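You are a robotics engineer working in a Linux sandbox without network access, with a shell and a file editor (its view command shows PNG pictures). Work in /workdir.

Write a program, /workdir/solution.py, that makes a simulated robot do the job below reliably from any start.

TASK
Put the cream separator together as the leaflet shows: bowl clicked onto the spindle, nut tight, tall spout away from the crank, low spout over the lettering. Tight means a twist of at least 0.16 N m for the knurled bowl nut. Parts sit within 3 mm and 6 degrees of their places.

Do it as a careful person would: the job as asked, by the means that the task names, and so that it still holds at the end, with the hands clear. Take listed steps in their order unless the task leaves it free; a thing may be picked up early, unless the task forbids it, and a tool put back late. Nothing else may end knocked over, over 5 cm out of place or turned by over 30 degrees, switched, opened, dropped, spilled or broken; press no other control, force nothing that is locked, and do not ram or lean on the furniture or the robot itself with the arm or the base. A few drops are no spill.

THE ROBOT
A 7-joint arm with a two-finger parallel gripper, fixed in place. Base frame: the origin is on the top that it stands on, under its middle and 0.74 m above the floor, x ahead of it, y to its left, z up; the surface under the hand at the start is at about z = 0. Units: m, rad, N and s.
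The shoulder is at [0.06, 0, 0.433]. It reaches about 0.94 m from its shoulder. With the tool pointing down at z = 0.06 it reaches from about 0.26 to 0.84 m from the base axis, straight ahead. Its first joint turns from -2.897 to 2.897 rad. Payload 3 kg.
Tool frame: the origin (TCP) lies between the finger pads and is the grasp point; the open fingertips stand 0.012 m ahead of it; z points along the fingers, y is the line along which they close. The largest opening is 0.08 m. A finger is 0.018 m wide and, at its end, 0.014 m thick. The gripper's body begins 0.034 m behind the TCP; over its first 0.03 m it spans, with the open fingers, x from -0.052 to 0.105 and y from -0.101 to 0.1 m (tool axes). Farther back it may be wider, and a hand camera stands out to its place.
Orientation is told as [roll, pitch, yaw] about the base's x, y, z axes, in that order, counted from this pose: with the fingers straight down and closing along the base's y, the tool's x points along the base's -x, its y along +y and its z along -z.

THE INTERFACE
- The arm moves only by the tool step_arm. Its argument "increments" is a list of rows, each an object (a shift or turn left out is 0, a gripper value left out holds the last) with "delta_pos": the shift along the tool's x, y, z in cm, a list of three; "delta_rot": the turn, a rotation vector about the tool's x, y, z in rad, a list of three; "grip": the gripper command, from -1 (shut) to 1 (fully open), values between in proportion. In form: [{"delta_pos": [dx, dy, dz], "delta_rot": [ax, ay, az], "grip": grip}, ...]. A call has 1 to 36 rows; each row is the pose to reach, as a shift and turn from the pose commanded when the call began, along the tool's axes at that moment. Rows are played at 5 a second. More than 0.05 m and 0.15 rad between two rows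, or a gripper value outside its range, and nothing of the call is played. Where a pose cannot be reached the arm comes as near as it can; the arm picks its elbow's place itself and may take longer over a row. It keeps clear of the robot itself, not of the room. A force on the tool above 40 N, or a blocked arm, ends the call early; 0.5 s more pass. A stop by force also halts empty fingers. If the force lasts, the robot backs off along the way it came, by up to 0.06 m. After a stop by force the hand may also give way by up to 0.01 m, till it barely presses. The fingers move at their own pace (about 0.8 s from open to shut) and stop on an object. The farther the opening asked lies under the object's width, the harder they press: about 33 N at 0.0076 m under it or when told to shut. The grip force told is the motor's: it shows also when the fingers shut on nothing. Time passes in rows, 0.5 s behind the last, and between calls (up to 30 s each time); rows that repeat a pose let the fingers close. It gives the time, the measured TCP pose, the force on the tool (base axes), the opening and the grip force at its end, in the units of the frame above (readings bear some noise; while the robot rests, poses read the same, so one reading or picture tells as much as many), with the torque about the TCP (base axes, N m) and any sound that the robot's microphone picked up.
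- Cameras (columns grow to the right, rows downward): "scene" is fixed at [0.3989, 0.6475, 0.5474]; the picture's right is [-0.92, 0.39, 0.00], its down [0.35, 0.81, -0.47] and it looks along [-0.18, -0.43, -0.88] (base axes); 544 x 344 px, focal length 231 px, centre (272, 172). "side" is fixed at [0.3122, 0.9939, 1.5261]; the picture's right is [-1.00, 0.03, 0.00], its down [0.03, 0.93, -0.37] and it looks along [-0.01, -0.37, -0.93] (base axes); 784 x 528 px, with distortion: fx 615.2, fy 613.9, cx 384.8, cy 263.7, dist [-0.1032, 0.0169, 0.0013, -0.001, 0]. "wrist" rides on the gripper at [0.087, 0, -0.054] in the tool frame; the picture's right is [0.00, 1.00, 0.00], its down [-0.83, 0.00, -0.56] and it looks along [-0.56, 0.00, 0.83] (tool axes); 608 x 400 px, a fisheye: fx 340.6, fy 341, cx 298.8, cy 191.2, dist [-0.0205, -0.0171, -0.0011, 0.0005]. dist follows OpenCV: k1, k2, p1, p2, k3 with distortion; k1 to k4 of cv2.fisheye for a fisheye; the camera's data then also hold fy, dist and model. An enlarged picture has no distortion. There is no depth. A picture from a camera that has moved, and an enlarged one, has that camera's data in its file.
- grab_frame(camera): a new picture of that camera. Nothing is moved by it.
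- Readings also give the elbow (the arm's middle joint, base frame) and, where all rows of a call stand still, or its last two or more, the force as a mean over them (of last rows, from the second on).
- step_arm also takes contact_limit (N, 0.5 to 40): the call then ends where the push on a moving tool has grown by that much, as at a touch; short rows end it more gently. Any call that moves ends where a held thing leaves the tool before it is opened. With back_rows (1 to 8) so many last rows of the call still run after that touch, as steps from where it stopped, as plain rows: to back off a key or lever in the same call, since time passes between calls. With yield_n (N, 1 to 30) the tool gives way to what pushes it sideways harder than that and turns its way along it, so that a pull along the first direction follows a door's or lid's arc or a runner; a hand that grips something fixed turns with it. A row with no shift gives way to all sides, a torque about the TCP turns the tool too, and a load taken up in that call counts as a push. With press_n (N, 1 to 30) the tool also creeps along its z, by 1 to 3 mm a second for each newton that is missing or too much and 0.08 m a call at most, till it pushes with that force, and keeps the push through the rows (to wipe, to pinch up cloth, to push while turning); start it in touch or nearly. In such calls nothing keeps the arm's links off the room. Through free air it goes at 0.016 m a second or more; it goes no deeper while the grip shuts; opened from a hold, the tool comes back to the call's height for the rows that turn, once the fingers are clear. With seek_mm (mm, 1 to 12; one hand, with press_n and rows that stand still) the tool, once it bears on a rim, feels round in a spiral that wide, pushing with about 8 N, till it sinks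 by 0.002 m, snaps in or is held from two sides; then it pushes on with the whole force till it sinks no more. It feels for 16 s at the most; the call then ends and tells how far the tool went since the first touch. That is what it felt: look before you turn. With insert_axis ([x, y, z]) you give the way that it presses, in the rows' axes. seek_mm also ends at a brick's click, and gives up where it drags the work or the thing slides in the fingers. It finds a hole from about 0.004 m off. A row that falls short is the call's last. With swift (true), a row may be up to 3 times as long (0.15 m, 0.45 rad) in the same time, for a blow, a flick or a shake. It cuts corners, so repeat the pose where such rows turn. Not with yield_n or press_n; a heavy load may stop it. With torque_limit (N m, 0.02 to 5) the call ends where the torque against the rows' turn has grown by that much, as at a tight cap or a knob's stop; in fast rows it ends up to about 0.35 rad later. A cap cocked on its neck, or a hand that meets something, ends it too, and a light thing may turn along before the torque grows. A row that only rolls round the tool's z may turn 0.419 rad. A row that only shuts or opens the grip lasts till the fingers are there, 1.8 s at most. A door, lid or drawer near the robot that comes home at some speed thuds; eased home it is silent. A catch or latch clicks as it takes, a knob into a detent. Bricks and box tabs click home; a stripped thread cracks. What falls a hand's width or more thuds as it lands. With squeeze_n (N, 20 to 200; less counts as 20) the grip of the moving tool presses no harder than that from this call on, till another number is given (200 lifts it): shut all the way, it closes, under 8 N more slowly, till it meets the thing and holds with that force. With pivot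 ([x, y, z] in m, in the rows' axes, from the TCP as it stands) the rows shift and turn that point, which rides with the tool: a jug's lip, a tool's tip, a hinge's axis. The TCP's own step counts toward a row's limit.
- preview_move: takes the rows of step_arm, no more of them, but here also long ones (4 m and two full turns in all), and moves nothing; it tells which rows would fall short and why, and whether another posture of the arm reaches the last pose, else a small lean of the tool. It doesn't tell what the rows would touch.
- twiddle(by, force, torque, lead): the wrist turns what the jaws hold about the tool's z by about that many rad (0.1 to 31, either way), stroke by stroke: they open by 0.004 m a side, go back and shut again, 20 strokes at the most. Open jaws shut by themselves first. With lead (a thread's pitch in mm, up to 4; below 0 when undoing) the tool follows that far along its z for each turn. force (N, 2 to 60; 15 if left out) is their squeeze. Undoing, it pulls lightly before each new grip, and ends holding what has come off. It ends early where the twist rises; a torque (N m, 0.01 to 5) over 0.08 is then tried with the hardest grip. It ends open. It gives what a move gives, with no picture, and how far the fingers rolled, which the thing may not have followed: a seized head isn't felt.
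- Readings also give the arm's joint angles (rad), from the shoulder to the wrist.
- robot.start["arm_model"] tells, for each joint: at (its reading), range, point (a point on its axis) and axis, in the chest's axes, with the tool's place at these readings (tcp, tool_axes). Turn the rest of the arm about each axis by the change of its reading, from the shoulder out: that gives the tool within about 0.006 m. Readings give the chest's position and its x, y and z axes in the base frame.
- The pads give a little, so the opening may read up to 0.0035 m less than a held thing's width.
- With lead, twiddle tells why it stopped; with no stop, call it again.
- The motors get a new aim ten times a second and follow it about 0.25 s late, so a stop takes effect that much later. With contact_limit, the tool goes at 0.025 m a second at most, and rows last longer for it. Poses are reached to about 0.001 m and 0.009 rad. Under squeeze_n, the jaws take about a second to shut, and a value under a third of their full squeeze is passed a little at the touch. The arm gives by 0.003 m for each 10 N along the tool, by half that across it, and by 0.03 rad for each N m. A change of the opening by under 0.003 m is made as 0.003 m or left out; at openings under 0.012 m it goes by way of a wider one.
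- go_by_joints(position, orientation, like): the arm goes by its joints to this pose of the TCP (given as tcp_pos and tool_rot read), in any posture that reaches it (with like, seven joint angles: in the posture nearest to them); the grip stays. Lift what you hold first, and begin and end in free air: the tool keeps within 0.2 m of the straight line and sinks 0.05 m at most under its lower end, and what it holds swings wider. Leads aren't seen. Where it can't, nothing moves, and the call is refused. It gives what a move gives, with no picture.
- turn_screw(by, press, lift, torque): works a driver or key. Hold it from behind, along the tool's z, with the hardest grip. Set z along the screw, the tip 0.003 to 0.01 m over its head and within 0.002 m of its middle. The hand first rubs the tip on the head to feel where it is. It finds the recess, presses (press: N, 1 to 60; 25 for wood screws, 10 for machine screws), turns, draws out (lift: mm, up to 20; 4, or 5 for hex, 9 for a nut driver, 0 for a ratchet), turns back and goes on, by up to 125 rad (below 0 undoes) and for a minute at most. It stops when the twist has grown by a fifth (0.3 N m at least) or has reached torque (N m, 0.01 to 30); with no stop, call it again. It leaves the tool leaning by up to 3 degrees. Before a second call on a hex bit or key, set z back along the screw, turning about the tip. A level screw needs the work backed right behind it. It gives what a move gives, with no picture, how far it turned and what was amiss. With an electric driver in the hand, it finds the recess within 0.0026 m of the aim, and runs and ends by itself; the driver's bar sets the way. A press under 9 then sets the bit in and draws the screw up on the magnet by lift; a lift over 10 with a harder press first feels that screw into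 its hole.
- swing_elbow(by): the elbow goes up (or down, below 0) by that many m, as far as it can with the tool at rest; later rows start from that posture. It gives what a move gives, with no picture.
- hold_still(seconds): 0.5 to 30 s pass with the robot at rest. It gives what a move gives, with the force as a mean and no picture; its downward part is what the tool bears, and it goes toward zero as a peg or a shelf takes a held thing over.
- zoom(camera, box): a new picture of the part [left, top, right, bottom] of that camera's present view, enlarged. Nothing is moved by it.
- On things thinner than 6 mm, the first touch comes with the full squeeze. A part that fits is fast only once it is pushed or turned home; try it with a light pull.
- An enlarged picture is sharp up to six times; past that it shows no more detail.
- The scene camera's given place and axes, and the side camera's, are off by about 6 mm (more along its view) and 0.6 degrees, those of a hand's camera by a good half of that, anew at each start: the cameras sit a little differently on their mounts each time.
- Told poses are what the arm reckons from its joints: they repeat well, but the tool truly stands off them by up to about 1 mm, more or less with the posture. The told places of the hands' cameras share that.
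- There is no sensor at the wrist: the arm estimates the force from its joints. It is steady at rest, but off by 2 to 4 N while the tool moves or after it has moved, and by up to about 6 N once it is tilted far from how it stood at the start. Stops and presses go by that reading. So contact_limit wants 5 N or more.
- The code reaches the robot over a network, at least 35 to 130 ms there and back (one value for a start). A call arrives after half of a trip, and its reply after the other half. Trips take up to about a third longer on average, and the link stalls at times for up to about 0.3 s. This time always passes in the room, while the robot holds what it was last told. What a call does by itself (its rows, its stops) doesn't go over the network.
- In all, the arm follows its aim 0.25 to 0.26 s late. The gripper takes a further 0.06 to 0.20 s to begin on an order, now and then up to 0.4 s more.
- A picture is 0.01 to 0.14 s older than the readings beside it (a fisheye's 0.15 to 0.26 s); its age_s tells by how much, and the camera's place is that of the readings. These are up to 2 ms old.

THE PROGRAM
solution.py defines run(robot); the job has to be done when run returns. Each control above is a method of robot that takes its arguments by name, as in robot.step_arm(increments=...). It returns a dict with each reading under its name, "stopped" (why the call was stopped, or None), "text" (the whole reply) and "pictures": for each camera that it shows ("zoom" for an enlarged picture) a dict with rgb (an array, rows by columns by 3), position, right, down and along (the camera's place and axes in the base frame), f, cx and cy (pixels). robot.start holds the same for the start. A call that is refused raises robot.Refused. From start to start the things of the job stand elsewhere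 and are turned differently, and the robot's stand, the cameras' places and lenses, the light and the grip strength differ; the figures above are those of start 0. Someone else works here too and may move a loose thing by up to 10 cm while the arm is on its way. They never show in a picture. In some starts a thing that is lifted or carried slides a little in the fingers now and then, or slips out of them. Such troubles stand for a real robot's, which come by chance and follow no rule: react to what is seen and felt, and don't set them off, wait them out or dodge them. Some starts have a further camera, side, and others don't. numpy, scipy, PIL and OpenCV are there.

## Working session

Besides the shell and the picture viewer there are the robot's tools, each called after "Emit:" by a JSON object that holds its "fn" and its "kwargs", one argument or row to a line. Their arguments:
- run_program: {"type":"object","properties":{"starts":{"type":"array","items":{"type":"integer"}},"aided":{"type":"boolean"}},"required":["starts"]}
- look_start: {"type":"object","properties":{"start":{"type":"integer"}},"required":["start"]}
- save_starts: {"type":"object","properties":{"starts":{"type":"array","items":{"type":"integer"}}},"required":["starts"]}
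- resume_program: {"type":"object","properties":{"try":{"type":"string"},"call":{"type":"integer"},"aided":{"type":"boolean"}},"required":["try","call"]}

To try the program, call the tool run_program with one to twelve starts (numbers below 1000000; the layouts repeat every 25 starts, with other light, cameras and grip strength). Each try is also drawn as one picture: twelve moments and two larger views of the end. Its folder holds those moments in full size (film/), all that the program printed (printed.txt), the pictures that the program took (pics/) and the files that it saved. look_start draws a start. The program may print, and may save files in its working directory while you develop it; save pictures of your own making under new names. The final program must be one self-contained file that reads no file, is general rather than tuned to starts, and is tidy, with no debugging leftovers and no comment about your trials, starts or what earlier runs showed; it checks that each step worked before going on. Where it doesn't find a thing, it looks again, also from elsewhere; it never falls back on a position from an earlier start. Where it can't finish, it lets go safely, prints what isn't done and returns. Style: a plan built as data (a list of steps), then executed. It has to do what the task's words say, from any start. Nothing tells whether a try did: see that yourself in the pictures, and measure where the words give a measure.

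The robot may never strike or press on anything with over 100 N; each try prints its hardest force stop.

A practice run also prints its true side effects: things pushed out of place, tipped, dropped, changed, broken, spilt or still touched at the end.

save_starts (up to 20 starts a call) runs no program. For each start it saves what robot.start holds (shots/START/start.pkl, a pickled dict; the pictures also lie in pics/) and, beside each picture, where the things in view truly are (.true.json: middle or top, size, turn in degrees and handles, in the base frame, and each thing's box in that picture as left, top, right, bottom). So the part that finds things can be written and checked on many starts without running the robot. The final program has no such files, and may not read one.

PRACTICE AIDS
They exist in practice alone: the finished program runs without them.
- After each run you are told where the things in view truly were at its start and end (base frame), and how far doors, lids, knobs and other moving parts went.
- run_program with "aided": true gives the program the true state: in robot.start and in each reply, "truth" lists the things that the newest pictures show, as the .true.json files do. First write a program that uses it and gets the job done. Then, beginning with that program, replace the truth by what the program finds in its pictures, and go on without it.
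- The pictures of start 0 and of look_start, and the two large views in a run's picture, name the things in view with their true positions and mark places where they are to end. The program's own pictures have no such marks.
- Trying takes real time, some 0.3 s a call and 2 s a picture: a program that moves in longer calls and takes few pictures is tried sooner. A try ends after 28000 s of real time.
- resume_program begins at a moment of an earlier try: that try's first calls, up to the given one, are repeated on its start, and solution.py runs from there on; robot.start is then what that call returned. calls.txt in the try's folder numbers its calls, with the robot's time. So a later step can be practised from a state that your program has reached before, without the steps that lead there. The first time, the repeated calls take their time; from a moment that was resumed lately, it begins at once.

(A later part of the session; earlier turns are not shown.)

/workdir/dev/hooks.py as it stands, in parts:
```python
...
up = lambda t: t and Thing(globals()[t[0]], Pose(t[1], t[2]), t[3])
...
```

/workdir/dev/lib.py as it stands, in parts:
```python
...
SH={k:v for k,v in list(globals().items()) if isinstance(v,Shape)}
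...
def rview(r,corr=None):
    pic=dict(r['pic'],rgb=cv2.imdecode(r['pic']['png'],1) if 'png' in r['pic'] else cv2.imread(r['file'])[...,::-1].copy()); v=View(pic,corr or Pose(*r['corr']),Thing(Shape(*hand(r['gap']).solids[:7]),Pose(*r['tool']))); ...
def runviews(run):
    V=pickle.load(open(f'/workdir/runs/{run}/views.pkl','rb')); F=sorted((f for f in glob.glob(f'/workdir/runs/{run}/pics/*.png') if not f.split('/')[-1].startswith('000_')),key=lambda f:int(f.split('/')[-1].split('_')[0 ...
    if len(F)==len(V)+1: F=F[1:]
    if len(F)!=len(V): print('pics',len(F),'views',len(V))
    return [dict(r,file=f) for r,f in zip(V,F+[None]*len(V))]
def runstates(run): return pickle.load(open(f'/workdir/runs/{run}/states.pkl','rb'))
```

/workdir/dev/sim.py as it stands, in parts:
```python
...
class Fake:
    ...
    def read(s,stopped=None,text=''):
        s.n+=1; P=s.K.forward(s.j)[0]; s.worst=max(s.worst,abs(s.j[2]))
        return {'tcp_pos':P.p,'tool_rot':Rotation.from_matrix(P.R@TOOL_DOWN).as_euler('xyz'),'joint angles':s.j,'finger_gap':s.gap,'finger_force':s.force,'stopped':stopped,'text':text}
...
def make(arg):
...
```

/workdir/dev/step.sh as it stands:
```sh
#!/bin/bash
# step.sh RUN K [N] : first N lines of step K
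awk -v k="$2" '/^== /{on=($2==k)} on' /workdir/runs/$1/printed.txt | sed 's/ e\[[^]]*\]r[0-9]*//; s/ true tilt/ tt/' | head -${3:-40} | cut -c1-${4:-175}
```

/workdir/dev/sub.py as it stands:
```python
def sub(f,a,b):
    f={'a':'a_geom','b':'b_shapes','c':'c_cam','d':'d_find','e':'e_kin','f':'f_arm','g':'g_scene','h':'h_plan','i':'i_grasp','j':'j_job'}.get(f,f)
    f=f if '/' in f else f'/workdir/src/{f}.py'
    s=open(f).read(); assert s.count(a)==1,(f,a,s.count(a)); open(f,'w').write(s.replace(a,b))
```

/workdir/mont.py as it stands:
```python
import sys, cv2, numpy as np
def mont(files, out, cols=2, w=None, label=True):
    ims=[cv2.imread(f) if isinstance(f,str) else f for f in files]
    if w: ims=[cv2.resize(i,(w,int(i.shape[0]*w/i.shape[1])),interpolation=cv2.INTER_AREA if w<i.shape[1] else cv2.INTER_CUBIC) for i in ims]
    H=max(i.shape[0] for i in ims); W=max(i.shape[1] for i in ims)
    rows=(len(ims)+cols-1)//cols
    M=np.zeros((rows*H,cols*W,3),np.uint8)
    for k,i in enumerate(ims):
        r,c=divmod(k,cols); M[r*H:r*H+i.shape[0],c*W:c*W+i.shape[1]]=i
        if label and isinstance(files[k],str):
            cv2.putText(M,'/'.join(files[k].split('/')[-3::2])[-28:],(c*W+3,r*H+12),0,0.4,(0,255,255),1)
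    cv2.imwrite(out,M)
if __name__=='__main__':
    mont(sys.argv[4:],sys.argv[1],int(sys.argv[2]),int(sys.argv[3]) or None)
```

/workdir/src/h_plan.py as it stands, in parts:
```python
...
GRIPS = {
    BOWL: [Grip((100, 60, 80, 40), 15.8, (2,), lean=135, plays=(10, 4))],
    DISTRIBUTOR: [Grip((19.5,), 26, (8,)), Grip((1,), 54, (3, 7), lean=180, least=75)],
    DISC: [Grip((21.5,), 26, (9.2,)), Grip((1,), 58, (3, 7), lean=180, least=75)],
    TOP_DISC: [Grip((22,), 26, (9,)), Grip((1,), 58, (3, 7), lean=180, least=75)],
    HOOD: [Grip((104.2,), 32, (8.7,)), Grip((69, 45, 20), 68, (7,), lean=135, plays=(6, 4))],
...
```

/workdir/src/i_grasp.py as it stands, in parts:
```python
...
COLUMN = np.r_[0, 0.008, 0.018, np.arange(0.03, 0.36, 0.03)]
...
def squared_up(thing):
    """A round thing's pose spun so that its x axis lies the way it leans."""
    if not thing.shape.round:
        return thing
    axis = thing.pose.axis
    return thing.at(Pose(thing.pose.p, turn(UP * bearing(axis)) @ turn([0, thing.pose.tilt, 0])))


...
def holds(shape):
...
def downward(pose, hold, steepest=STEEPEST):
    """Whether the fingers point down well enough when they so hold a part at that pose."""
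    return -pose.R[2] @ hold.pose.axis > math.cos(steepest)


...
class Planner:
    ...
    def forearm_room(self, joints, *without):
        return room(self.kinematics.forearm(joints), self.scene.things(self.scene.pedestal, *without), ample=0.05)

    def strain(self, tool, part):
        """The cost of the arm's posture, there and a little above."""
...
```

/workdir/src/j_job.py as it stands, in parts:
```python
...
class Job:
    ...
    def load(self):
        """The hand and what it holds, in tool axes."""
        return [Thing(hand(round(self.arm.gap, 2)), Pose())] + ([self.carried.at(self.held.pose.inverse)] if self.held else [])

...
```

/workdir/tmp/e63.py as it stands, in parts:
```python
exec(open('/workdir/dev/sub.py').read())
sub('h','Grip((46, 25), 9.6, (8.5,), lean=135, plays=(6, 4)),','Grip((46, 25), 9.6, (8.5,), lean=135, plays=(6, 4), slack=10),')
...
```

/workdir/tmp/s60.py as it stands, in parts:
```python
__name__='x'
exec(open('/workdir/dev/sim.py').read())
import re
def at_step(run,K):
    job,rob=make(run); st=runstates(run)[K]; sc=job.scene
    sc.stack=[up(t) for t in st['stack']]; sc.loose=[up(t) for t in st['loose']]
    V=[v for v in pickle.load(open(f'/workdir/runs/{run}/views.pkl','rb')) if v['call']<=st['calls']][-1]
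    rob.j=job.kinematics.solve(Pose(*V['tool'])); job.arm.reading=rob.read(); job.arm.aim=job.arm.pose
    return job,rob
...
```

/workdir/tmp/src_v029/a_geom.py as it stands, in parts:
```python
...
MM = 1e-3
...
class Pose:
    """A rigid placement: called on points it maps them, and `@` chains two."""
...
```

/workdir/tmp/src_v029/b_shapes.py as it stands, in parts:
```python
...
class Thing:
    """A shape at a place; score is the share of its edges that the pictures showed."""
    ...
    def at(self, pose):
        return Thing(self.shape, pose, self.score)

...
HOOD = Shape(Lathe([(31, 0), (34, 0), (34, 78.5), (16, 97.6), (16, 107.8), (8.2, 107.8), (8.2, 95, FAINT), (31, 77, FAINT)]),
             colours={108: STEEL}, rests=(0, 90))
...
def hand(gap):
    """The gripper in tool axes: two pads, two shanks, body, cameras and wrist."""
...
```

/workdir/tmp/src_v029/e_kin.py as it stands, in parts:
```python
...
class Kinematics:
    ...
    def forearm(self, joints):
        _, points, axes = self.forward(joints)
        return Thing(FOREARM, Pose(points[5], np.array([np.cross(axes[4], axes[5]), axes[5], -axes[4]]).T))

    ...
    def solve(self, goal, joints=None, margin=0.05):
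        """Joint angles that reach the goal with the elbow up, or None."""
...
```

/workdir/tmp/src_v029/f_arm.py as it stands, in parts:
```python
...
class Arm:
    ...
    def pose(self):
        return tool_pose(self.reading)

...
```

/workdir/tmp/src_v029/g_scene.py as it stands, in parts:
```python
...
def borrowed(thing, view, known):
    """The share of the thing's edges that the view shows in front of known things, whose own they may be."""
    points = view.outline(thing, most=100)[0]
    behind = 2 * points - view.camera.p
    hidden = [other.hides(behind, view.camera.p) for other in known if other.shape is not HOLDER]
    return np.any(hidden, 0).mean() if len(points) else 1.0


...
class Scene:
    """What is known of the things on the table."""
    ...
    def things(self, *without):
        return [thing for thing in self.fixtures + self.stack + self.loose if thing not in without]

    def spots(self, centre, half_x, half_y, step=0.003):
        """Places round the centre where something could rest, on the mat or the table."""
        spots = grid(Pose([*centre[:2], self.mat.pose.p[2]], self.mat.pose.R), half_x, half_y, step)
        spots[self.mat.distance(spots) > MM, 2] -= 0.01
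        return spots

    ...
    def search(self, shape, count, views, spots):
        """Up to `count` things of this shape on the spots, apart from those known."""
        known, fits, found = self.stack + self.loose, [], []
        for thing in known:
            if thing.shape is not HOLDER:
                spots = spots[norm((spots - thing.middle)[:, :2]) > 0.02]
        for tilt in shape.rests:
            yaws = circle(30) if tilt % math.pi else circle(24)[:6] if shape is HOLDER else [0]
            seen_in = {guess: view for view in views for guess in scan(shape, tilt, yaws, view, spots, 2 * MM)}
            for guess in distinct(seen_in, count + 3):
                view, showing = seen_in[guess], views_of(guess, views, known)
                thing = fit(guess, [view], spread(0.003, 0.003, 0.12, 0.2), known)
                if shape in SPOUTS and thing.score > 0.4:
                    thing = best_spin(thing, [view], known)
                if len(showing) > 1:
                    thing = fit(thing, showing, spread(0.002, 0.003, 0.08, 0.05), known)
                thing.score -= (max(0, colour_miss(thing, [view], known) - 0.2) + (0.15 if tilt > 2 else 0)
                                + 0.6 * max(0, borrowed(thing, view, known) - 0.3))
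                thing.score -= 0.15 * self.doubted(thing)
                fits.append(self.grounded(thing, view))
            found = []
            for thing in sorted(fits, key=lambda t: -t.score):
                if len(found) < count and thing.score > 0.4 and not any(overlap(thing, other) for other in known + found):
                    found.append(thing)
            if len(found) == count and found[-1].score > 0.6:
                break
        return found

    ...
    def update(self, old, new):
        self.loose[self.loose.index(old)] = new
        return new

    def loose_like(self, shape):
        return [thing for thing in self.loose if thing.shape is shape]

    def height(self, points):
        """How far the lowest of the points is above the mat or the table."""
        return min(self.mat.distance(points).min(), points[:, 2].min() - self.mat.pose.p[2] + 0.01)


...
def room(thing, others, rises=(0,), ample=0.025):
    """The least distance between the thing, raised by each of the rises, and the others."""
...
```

```bash
cd /workdir && python3 mont.py tmp/m.jpg 3 560 runs/030_start40/o430_FLOAT.jpg runs/030_start43/o489_STOPPER.jpg runs/030_start26/o462_TALL_SPOUT.jpg runs/030_start40/film/11_* runs/030_start43/film/11_* runs/030_start26/film/11_*; dev/step.sh 030_start41 0 100 200 | cut -c1-190 | head -100
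```

```text
== 0 bowl bottom after call 40 real 681s
  any_grasp (3.5s): None
    #41 step1  t106.6 p[-420.9 107.1 291.6] j-0.55,0.00 F[0.2 -0.1 -0.8] g80.0/0 
    #42 step15  t110.4 p[-121.8 -113.2 241.4] j-0.14,0.05 F[-0.3 0.3 0.3] g80.0/0 
  inspect@43: BOWL [-179.6 -66.8 40.9] tilt 106.1 yaw 158 s0.63 err [-0.0 -1.1 0.2] tt 106 moved [-0.6 0.9 0.3]
  any_grasp (3.1s): None
  any_grasp (9.5s): BOWL grip 0 z40 open 36 lean 90 tool tilt 22
  any_grasp (6.3s): BOWL grip 0 z40 open 36 lean 90 tool tilt 22
  any_grasp (5.7s): BOWL grip 0 z40 open 36 lean 90 tool tilt 22
  any_grasp (7.7s): BOWL grip 0 z40 open 36 lean 90 tool tilt 22
  any_grasp (8.4s): BOWL grip 0 z40 open 36 lean 90 tool tilt 22
  any_grasp (10.6s): BOWL grip 0 z40 open 36 lean 90 tool tilt 22
  any_grasp (15.2s): BOWL grip 0 z40 open 36 lean 90 tool tilt 22
  any_grasp (4.5s): DISC grip 0 z31 open 42 lean 0 tool tilt 0
    #44 step1  t142.1 p[-122.0 -113.2 241.4] j-0.14,0.04 F[-0.3 0.3 0.8] g42.0/0 
    #45 step9  t144.6 p[-45.6 -149.4 68.5] j-0.03,0.06 F[0.1 -0.3 0.7] g42.0/0 
  inspect@46: DISC [-44.3 -149.6 0.3] tilt 0.1 yaw 73 s0.88 err [-0.3 0.0 0.1] tt 0 moved [-1.3 1.3 0.3]
    #47 step3  t146.9 p[-44.4 -148.9 52.9] j-0.03,0.07 F[-0.2 0.0 0.9] g42.0/0 
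    #48 step1 {'contact_limit': 6} t148.4 p[-44.5 -148.9 30.4] j-0.02,0.07 F[0.6 0.8 1.1] g42.0/0 
    #49 step1 {'squeeze_n': 200.0} t149.9 p[-44.5 -148.9 30.5] j-0.02,0.07 F[0.5 0.9 1.3] g24.0/44 
    #50 step4  t151.3 p[-44.7 -149.2 70.9] j-0.03,0.06 F[-0.2 0.2 -0.4] g24.0/44 
  in_hand@51: DISC [-44.4 -149.8 40.4] tilt 0.0 yaw 76 s0.81 err [-0.0 -0.9 0.3] tt 0 moved [0.3 0.6 0.3]
    #52 go_b0  t153.5 p[-45.5 -149.3 96.0] j-0.03,0.05 F[-0.2 0.0 -0.6] g24.0/44 
    #53 go_b0  t155.9 p[238.8 19.3 105.5] j0.06,-0.09 F[0.5 -0.7 0.2] g24.0/45 
    #54 go_b0  t157.6 p[239.6 20.1 80.0] j0.05,-0.11 F[-0.9 0.4 0.0] g24.0/44 
    #55 step3  t158.8 p[238.9 20.6 55.5] j0.04,-0.12 F[-0.5 0.8 0.5] g24.0/44 
  in_hand@56: DISC [239.4 21.0 25.1] tilt 0.3 yaw 134 s0.87 err [-0.5 -0.7 -0.1] tt 0 moved [-0.3 -0.3 0.0]
    #57 step1  t160.4 p[239.9 19.6 55.3] j0.04,-0.12 F[0.2 0.4 0.8] g24.0/44 
    #58 step10 {'contact_limit': 6} t163.4 p[239.8 20.0 30.4] j0.04,-0.13 F[-0.6 -0.5 1.7] g23.8/44 stopped in row 10: touch
    #59 step1  t164.4 p[239.8 20.0 30.3] j0.04,-0.13 F[-0.1 0.3 1.0] g31.8/0 
    #60 step4  t165.8 p[239.2 19.9 84.6] j0.06,-0.13 F[-0.3 0.3 -0.8] g31.8/0 
    #61 step1  t167.0 p[239.3 19.6 84.5] j0.06,-0.13 F[-0.3 0.3 -0.7] g70.0/0 
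  park (56.0s): DISC [240.3 20.4 -0.1] tilt 0.3 yaw 134 s0.00 err [-0.7 -0.7 -0.3] tt 0
  any_grasp (1.8s): None
    #62 step1  t169.8 p[239.4 19.7 84.5] j0.06,-0.13 F[-0.3 0.2 -0.8] g80.0/0 
    #63 step18  t174.0 p[-100.1 -115.4 230.5] j-0.26,0.10 F[0.7 0.6 0.6] g80.0/0 
    #64 step1  t174.8 p[-121.3 -113.6 240.8] j-0.28,0.10 F[-0.1 0.7 0.3] g80.0/0 
  inspect@65: BOWL [-178.9 -66.1 40.9] tilt 106.2 yaw 176 s0.66 err [-0.5 -0.8 0.2] tt 106 moved [-0.6 0.2 0.5]
  any_grasp (1.9s): None
  any_grasp (7.2s): BOWL grip 0 z40 open 36 lean 90 tool tilt 22
  any_grasp (5.4s): BOWL grip 0 z40 open 36 lean 90 tool tilt 22
  any_grasp (5.5s): BOWL grip 0 z40 open 36 lean 90 tool tilt 22
  any_grasp (5.8s): BOWL grip 0 z40 open 36 lean 90 tool tilt 22
  any_grasp (7.5s): BOWL grip 0 z40 open 36 lean 90 tool tilt 22
  any_grasp (5.9s): BOWL grip 0 z40 open 36 lean 90 tool tilt 22
  any_grasp (3.0s): DISC grip 0 z30 open 42 lean 15 tool tilt 15
    #66 step1  t206.7 p[-120.9 -113.7 240.7] j-0.28,0.10 F[-0.1 0.9 0.3] g41.8/0 
    #67 step11  t209.6 p[-133.3 -151.7 68.5] j-0.17,-0.14 F[0.0 1.1 1.4] g41.8/0 
  inspect@68: DISC [-134.4 -149.6 0.4] tilt 0.1 yaw 62 s0.88 err [-0.6 -0.7 0.3] tt 0 moved [-0.9 1.0 0.4]
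    #69 step3  t211.6 p[-132.8 -151.6 53.4] j-0.17,-0.13 F[-0.4 0.8 1.6] g41.8/0 
    #70 step1 {'contact_limit': 6} t213.1 p[-132.8 -151.9 30.3] j-0.18,-0.10 F[0.3 0.8 1.3] g41.8/0 
    #71 step1 {'squeeze_n': 200.0} t214.6 p[-132.7 -151.9 30.3] j-0.18,-0.10 F[-0.1 0.5 1.2] g24.6/44 
    #72 step4  t216.0 p[-132.9 -151.2 70.8] j-0.18,-0.12 F[0.2 0.5 -0.2] g24.6/44 
  in_hand@73: DISC [-134.9 -149.5 40.5] tilt 0.1 yaw 63 s0.84 err [-0.3 -0.2 0.3] tt 0 moved [0.1 -0.3 0.1]
    #74 step11  t219.8 p[-359.3 17.9 104.9] j-0.36,0.02 F[0.6 0.6 2.2] g24.6/44 
    #75 step5  t221.4 p[-358.8 17.1 54.7] j-0.32,0.09 F[-0.1 0.2 0.3] g24.6/45 
  in_hand@76: DISC [-359.4 19.8 25.1] tilt 0.2 yaw 27 s0.84 err [-0.5 -0.7 -0.1] tt 0 moved [-0.1 -0.1 0.7]
    #77 step1  t222.9 p[-359.8 17.6 54.9] j-0.32,0.09 F[0.0 0.2 0.1] g24.6/44 
    #78 step10 {'contact_limit': 6} t225.8 p[-359.4 16.6 29.9] j-0.29,0.10 F[-0.2 -0.2 2.1] g24.6/44 stopped in row 10: the force on the tool passed its limit at 40 N (the readings are from 
    #79 step1  t226.8 p[-359.4 16.6 29.8] j-0.29,0.10 F[-0.5 0.3 2.2] g31.6/0 
    #80 step4  t228.2 p[-359.7 16.9 84.5] j-0.35,0.05 F[1.2 -0.1 -0.5] g31.6/0 
    #81 step1  t229.4 p[-359.6 17.0 84.4] j-0.35,0.05 F[1.3 -0.1 0.2] g69.6/0 
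  park (49.8s): DISC [-360.0 19.3 0.2] tilt 0.1 yaw 27 s0.00 err [-0.7 -0.7 -0.0] tt 0
  any_grasp (2.9s): BOWL grip 0 z40 open 36 lean 90 tool tilt 22
    #82 step1  t233.5 p[-359.6 17.0 84.5] j-0.35,0.05 F[1.3 -0.1 0.2] g35.6/0 
    #83 step9  t235.9 p[-141.5 -76.2 121.4] j-0.09,-0.22 F[0.8 -1.5 1.2] g35.6/0 
  inspect@84: BOWL [-178.9 -66.3 38.6] tilt 105.7 yaw 163 s0.60 err [-0.4 -0.5 -1.6] tt 106 moved [0.1 0.2 -1.3]
    #85 step7  t239.0 p[-142.4 -76.8 53.2] j-0.08,-0.22 F[1.0 0.6 2.5] g35.6/0 
    #86 step1 {'contact_limit': 6} t240.5 p[-142.1 -77.3 31.7] j-0.09,-0.21 F[0.5 -0.8 2.0] g35.6/0 
    #87 step1 {'squeeze_n': 200.0} t241.9 p[-142.0 -77.1 31.7] j-0.09,-0.21 F[0.0 -0.7 2.1] g15.2/44 
    #88 step4  t243.3 p[-141.9 -76.9 71.4] j-0.09,-0.21 F[0.5 0.8 -2.6] g15.2/44 
  in_hand@89: BOWL [-178.0 -66.4 78.2] tilt 106.2 yaw 151 s0.70 err [-1.0 -0.0 -2.6] tt 106 moved [-1.0 0.9 -2.6]
    #90 step18  t255.3 p[-140.8 -30.6 106.3] j0.01,0.66 F[0.7 1.1 -3.7] g15.2/44 
    #91 step3  t256.6 p[-147.8 -20.6 109.1] j0.03,0.82 F[0.8 -0.3 -3.8] g15.2/44 
    #92 step5  t258.2 p[-146.9 -20.8 58.0] j0.06,0.93 F[-0.1 -0.3 -2.1] g15.2/45 
  in_hand@93: BOWL [-124.7 9.6 64.7] tilt 105.9 yaw 55 s0.70 err [0.6 0.1 -1.7] tt 106 moved [0.0 -0.2 0.1]
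    #94 step1  t259.8 p[-147.8 -20.7 58.5] j0.06,0.93 F[0.4 0.4 -1.7] g15.2/44 
    #95 step10 {'contact_limit': 6} t262.5 p[-147.5 -20.8 31.6] j0.09,0.96 F[0.8 0.9 0.1] g15.2/44 
    #96 step1  t263.5 p[-147.7 -21.0 30.6] j0.09,0.96 F[0.9 -0.2 0.7] g22.2/1 
    #97 step4  t264.9 p[-148.0 -20.7 85.1] j0.04,0.87 F[-0.2 0.7 -1.9] g22.2/0 
    #98 step1  t266.1 p[-148.0 -20.9 85.1] j0.04,0.87 F[-0.1 0.8 -1.9] g70.2/0 
  park (91.7s): BOWL [-125.5 9.4 37.3] tilt 105.9 yaw 54 s0.00 err [1.3 -2.3 -2.1] tt 106
  any_grasp (0.2s): BOWL grip 0 z41 open 36 lean 60 tool tilt 48
    #99 step1  t267.5 p[-148.0 -20.9 85.0] j0.04,0.87 F[-0.1 0.8 -1.8] g35.2/0 
    #100 step10  t270.2 p[-148.5 -23.0 119.2] j-0.18,0.24 F[0.8 0.2 -0.8] g35.2/0 
  inspect@101: BOWL [-122.1 8.4 38.5] tilt 105.5 yaw 45 s0.63 err [0.0 -1.0 -0.5] tt 106 moved [-1.2 1.3 1.6]
    #102 step7  t273.0 p[-144.6 -24.0 53.0] j-0.15,0.28 F[1.6 1.4 0.4] g35.2/0 
    #103 step1 {'contact_limit': 6} t274.5 p[-144.8 -24.2 30.4] j-0.14,0.29 F[1.1 0.3 1.2] g35.2/0 
    #104 step1 {'squeeze_n': 200.0} t275.7 p[-144.9 -24.2 30.7] j-0.14,0.29 F[0.7 0.5 2.6] g15.6/44 
    #105 step4  t277.1 p[-144.5 -23.9 71.0] j-0.15,0.27 F[0.5 0.7 -3.7] g15.6/44 
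  in_hand@106: BOWL [-121.4 7.8 80.4] tilt 105.5 yaw 53 s0.66 err [-0.0 -0.4 0.4] tt 106 moved [0.7 -0.0 0.1]
    #107 step18  t282.5 p[-33.2 -16.7 206.6] j0.07,0.80 F[1.3 0.1 -4.9] g15.6/44 
    #108 step18  t286.9 p[-1.6 1.3 212.4] j0.24,1.59 F[0.4 2.3 -5.1] g15.6/44 
    #109 step3  t288.2 p[-1.0 0.5 187.5] j0.24,1.64 F[0.3 0.0 -5.1] g15.6/44 
  in_hand@110: BOWL [0.7 0.4 147.1] tilt 0.3 yaw -1 s0.61 err [-0.5 -1.2 -0.1] tt 0 moved [-0.8 -0.2 -0.1]
  in_hand@110: BOWL [0.3 0.4 147.0] tilt 0.4 yaw 0 s0.59 err [-0.3 -1.6 -0.2] tt 0 moved [-0.6 -0.5 -0.1]
    #111 step2  t290.0 p[-2.0 -0.5 171.3] j0.23,1.65 F[-0.7 0.0 -4.6] g15.6/44 
    #112 step12 {'yield_n': 3, 'contact_limit': 10} t293.1 p[-1.6 0.3 137.5] j0.22,1.68 F[-0.1 0.4 -3.3] g15.6/44 stopped in row 12: touch
    #113 step7 {'contact_limit': 14} t294.4 p[-1.6 0.5 137.4] j0.23,1.68 F[-0.3 0.0 -2.7] g15.6/44 stopped in row 3: touch
    #114 step7 {'contact_limit': 22} t295.8 p[-1.1 1.1 136.4] j0.23,1.68 F[0.3 0.8 -1.7] g15.6/44 heard: snap stopped in row 4: touch
```

View /workdir/tmp/m.jpg

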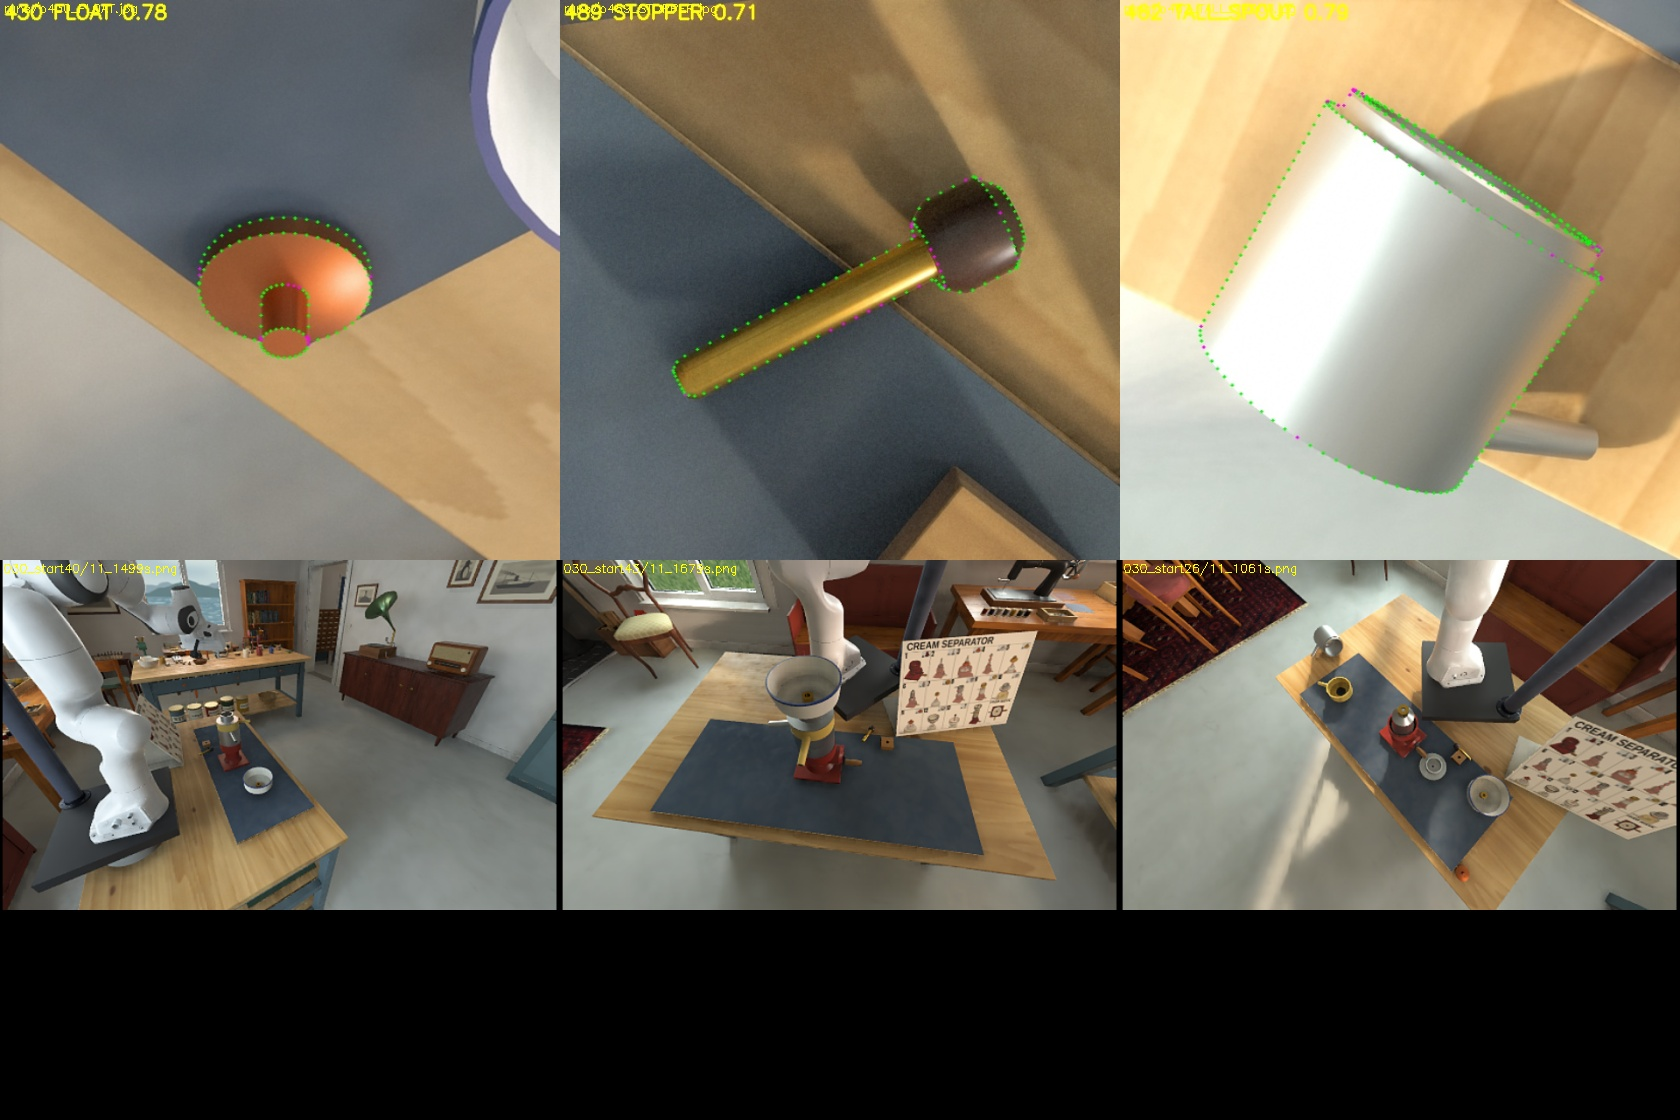

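```bash
cd /workdir && cat > tmp/at.py <<'E'
__name__='x'
exec(open('/workdir/dev/sim.py').read())
from collections import Counter
def at_step(run,K):
    job,rob=make(run); st=runstates(run)[K]; sc=job.scene
    sc.stack=[up(t) for t in st['stack']]; sc.loose=[up(t) for t in st['loose']]
    V=[v for v in pickle.load(open(f'/workdir/runs/{run}/views.pkl','rb')) if v['call']<=st['calls']][-1]
    rob.j=job.kinematics.solve(Pose(*V['tool'])); job.arm.reading=rob.read(); job.arm.aim=job.arm.pose
    return job,rob
def lastfit(run,name):
    for v in pickle.load(open(f'/workdir/runs/{run}/views.pkl','rb'))[::-1]:
        for f in v.get('fits',[]):
            if f['result'][0]==name and f['who']=='inspect': return up(f['result'])
def why(P,part):
    C=Counter(); sc=P.scene; K=P.kinematics; ok=[]
    for h in holds(part.shape):
        if not downward(part.pose,h): continue
        tool=part.pose@h.pose; g=Thing(hand(h.opening),tool); gi=GRIPS[part.shape].index(h.grip)
        if sc.height(g.sketch)<MM: r='ground'
        elif room(g,[part],COLUMN[:7])<MM: r='self'
        elif room(g,sc.things(part),COLUMN)<=1.5*MM: r='hit '+'+'.join(sorted({SN[o.shape] for o in sc.things(part) if room(g,[o],COLUMN)<=1.5*MM}))
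        else:
            j=K.solve(tool)
            if j is None: r='ik'
            elif P.forearm_room(j,part)<0.02: r='forearm '+'+'.join(SN[o.shape] for o in sc.things(part,sc.pedestal) if room(K.forearm(j),[o],ample=0.05)<0.02)
            elif P.strain(tool,part)==np.inf: r='ik above'
            else: r='ok'; ok.append(h)
        C[gi,r]+=1
    for k,v in sorted(C.items()): print('  ',k,v)
    return ok
SN={v:k for k,v in SH.items()}
E
cat > tmp/s70.py <<'E'
exec(open('/workdir/tmp/at.py').read())
for run,K,name in (('030_start40',14,'FLOAT'),('030_start43',16,'STOPPER')):
    job,rob=at_step(run,K); sc=job.scene; P=job.planner
    part=sc.update(sc.loose_like(SH[name])[0],squared_up(lastfit(run,name)))
    print(run,part.middle,part.pose.axis,'housing',sc.mat.pose.p,sc.mat.pose.yaw,[(SN[t.shape],t.middle) for t in sc.things()[:3]+sc.loose]); why(P,part)
K=job.kinematics; print(K.points,K.axes,K.low,K.high,K.zero)
E
export OMP_NUM_THREADS=1; python3 tmp/s70.py
```

```text
030_start40 [0.612 0.64  0.023] [ 0.001 -0.001  1.   ] housing [0.435 0.23  0.01 ] 1.568782192519665 [('PEDESTAL', array([0.   , 0.   , 0.228])), ('MAST', array([0.  , 0.  , 0.55])), ('LEAFLET', array([0.218, 0.536, 0.131])), ('TANK', array([0.451, 0.602, 0.044])), ('FLOAT', array([0.612, 0.64 , 0.023])), ('HOLDER', array([0.345, 0.44 , 0.02 ])), ('STOPPER', array([0.33 , 0.367, 0.018]))]
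   (0, 'hit TANK') 120
   (0, 'ik') 312
030_start43 [0.094 0.274 0.015] [-0.939 -0.321 -0.124] housing [0.286 0.259 0.01 ] 2.351199302798626 [('PEDESTAL', array([0.   , 0.   , 0.228])), ('MAST', array([0.  , 0.  , 0.55])), ('LEAFLET', array([-0.166,  0.446,  0.13 ])), ('HOLDER', array([0.074, 0.343, 0.02 ])), ('STOPPER', array([0.094, 0.274, 0.015]))]
   (0, 'ground') 1138
   (0, 'hit LEAFLET+MAST+PEDESTAL') 10
   (0, 'hit LEAFLET+PEDESTAL') 17
   (0, 'hit PEDESTAL') 23
   (0, 'hit PEDESTAL+TANK') 14
   (1, 'ground') 416
   (1, 'hit HOUSING+PEDESTAL') 2
   (1, 'hit PEDESTAL') 6
   (2, 'ground') 6
   (2, 'hit HOLDER+LEAFLET') 1
   (2, 'hit LEAFLET') 3
   (2, 'hit LEAFLET+PEDESTAL') 4
   (2, 'hit PEDESTAL') 4
   (3, 'ground') 74
   (3, 'hit HOLDER+LEAFLET') 1
   (3, 'hit LEAFLET') 17
   (3, 'hit LEAFLET+PEDESTAL') 83
   (3, 'hit PEDESTAL') 39
   (4, 'ground') 680
   (4, 'hit HOLDER+PEDESTAL') 1
   (4, 'hit LEAFLET+PEDESTAL') 13
   (4, 'hit PEDESTAL') 2
   (5, 'ground') 830
   (5, 'hit LEAFLET+PEDESTAL') 16
[[ 0.06  -0.     0.433]
 [ 0.06  -0.     0.433]
 [ 0.027 -0.116  0.725]
 [ 0.031 -0.04   0.756]
 [ 0.077  0.304  0.571]
 [ 0.077  0.304  0.571]
 [ 0.09   0.391  0.464]] [[ 0.     0.     1.   ]
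 [-0.961  0.276  0.   ]
 [-0.105 -0.367  0.924]
 [-0.993  0.089 -0.078]
 [ 0.118  0.755 -0.645]
 [-0.988  0.154 -0.001]
 [ 0.001 -0.    -1.   ]] [-2.862 -1.728 -2.862  0.105 -2.862 -0.576 -3.648] [2.862 1.728 2.862 3.037 2.862 3.124 2.077] [ 1.291 -0.391  0.205  2.659  0.101  0.87   1.414]
```

```bash
cd /workdir && cat > tmp/e70.py <<'E'
exec(open('/workdir/dev/sub.py').read())
sub('g',"0.6 * max(0, borrowed(thing, view, known) - 0.3))","0.6 * max(0, borrowed(thing, view, self.things(self.pedestal, self.mast)) - 0.3))")
E
python3 tmp/e70.py; cat > tmp/s71.py <<'E'
exec(open('/workdir/dev/lib.py').read())
SN={v:k for k,v in SH.items()}
run='030_start39'; st=runstates(run)[0]; V=runviews(run); print([(r['call'],r['file'][-13:]) for r in V[:22]])
sc=Scene(up(st['stack'][0])); sc.fixtures+=[up(st['fixtures'][-1])]
order=['TANK','CHAMBER','LOW_SPOUT','TALL_SPOUT','DISC','TOP_DISC','DISTRIBUTOR','FLOAT','HOLDER']
sc.loose=[up(t) for t in st['loose'] if t[0] in order]
R=[r for r in V if 26<r['call']<=36]; vs=[rview(r) for r in R]; print(len(vs))
_g=Scene.grounded
def g(s,t,v):
    r=_g(s,t,v); print('   ',r.middle,round(math.degrees(r.pose.tilt)),round(r.score,2)); return r
Scene.grounded=g
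t0=time.time(); f=sc.search(HOOD,1,vs,sc.spots(sc.mat.pose([0,0.04,0]),0.62,0.28)); print(time.time()-t0,[(t.middle,t.score) for t in f])
E
export OMP_NUM_THREADS=1; python3 tmp/s71.py
```

```text
[(3, '003_wrist.png'), (5, '/006_zoom.png'), (6, '/007_zoom.png'), (8, '/009_zoom.png'), (10, '/012_zoom.png'), (11, '/013_zoom.png'), (13, '/015_zoom.png'), (15, '/018_zoom.png'), (16, '/019_zoom.png'), (18, '/021_zoom.png'), (20, '/024_zoom.png'), (21, '/025_zoom.png'), (25, '031_wrist.png'), (28, '/035_zoom.png'), (30, '/037_zoom.png'), (32, '/040_zoom.png'), (34, '/043_zoom.png'), (36, '/045_zoom.png'), (38, '/048_zoom.png'), (40, '/050_zoom.png'), (44, '/055_zoom.png'), (49, '/062_zoom.png')]
5
    [0.426 0.236 0.064] 0 0.35
    [0.445 0.014 0.07 ] 12 0.27
    [0.267 0.106 0.054] 0 0.36
    [0.414 0.246 0.069] 17 0.32
    [-0.191  0.449  0.034] 90 0.2
    [-0.078  0.305  0.035] 93 0.21
    [-0.134  0.394  0.035] 89 -0.02
    [-0.094  0.328  0.037] 87 0.01
21.121644020080566 []
```

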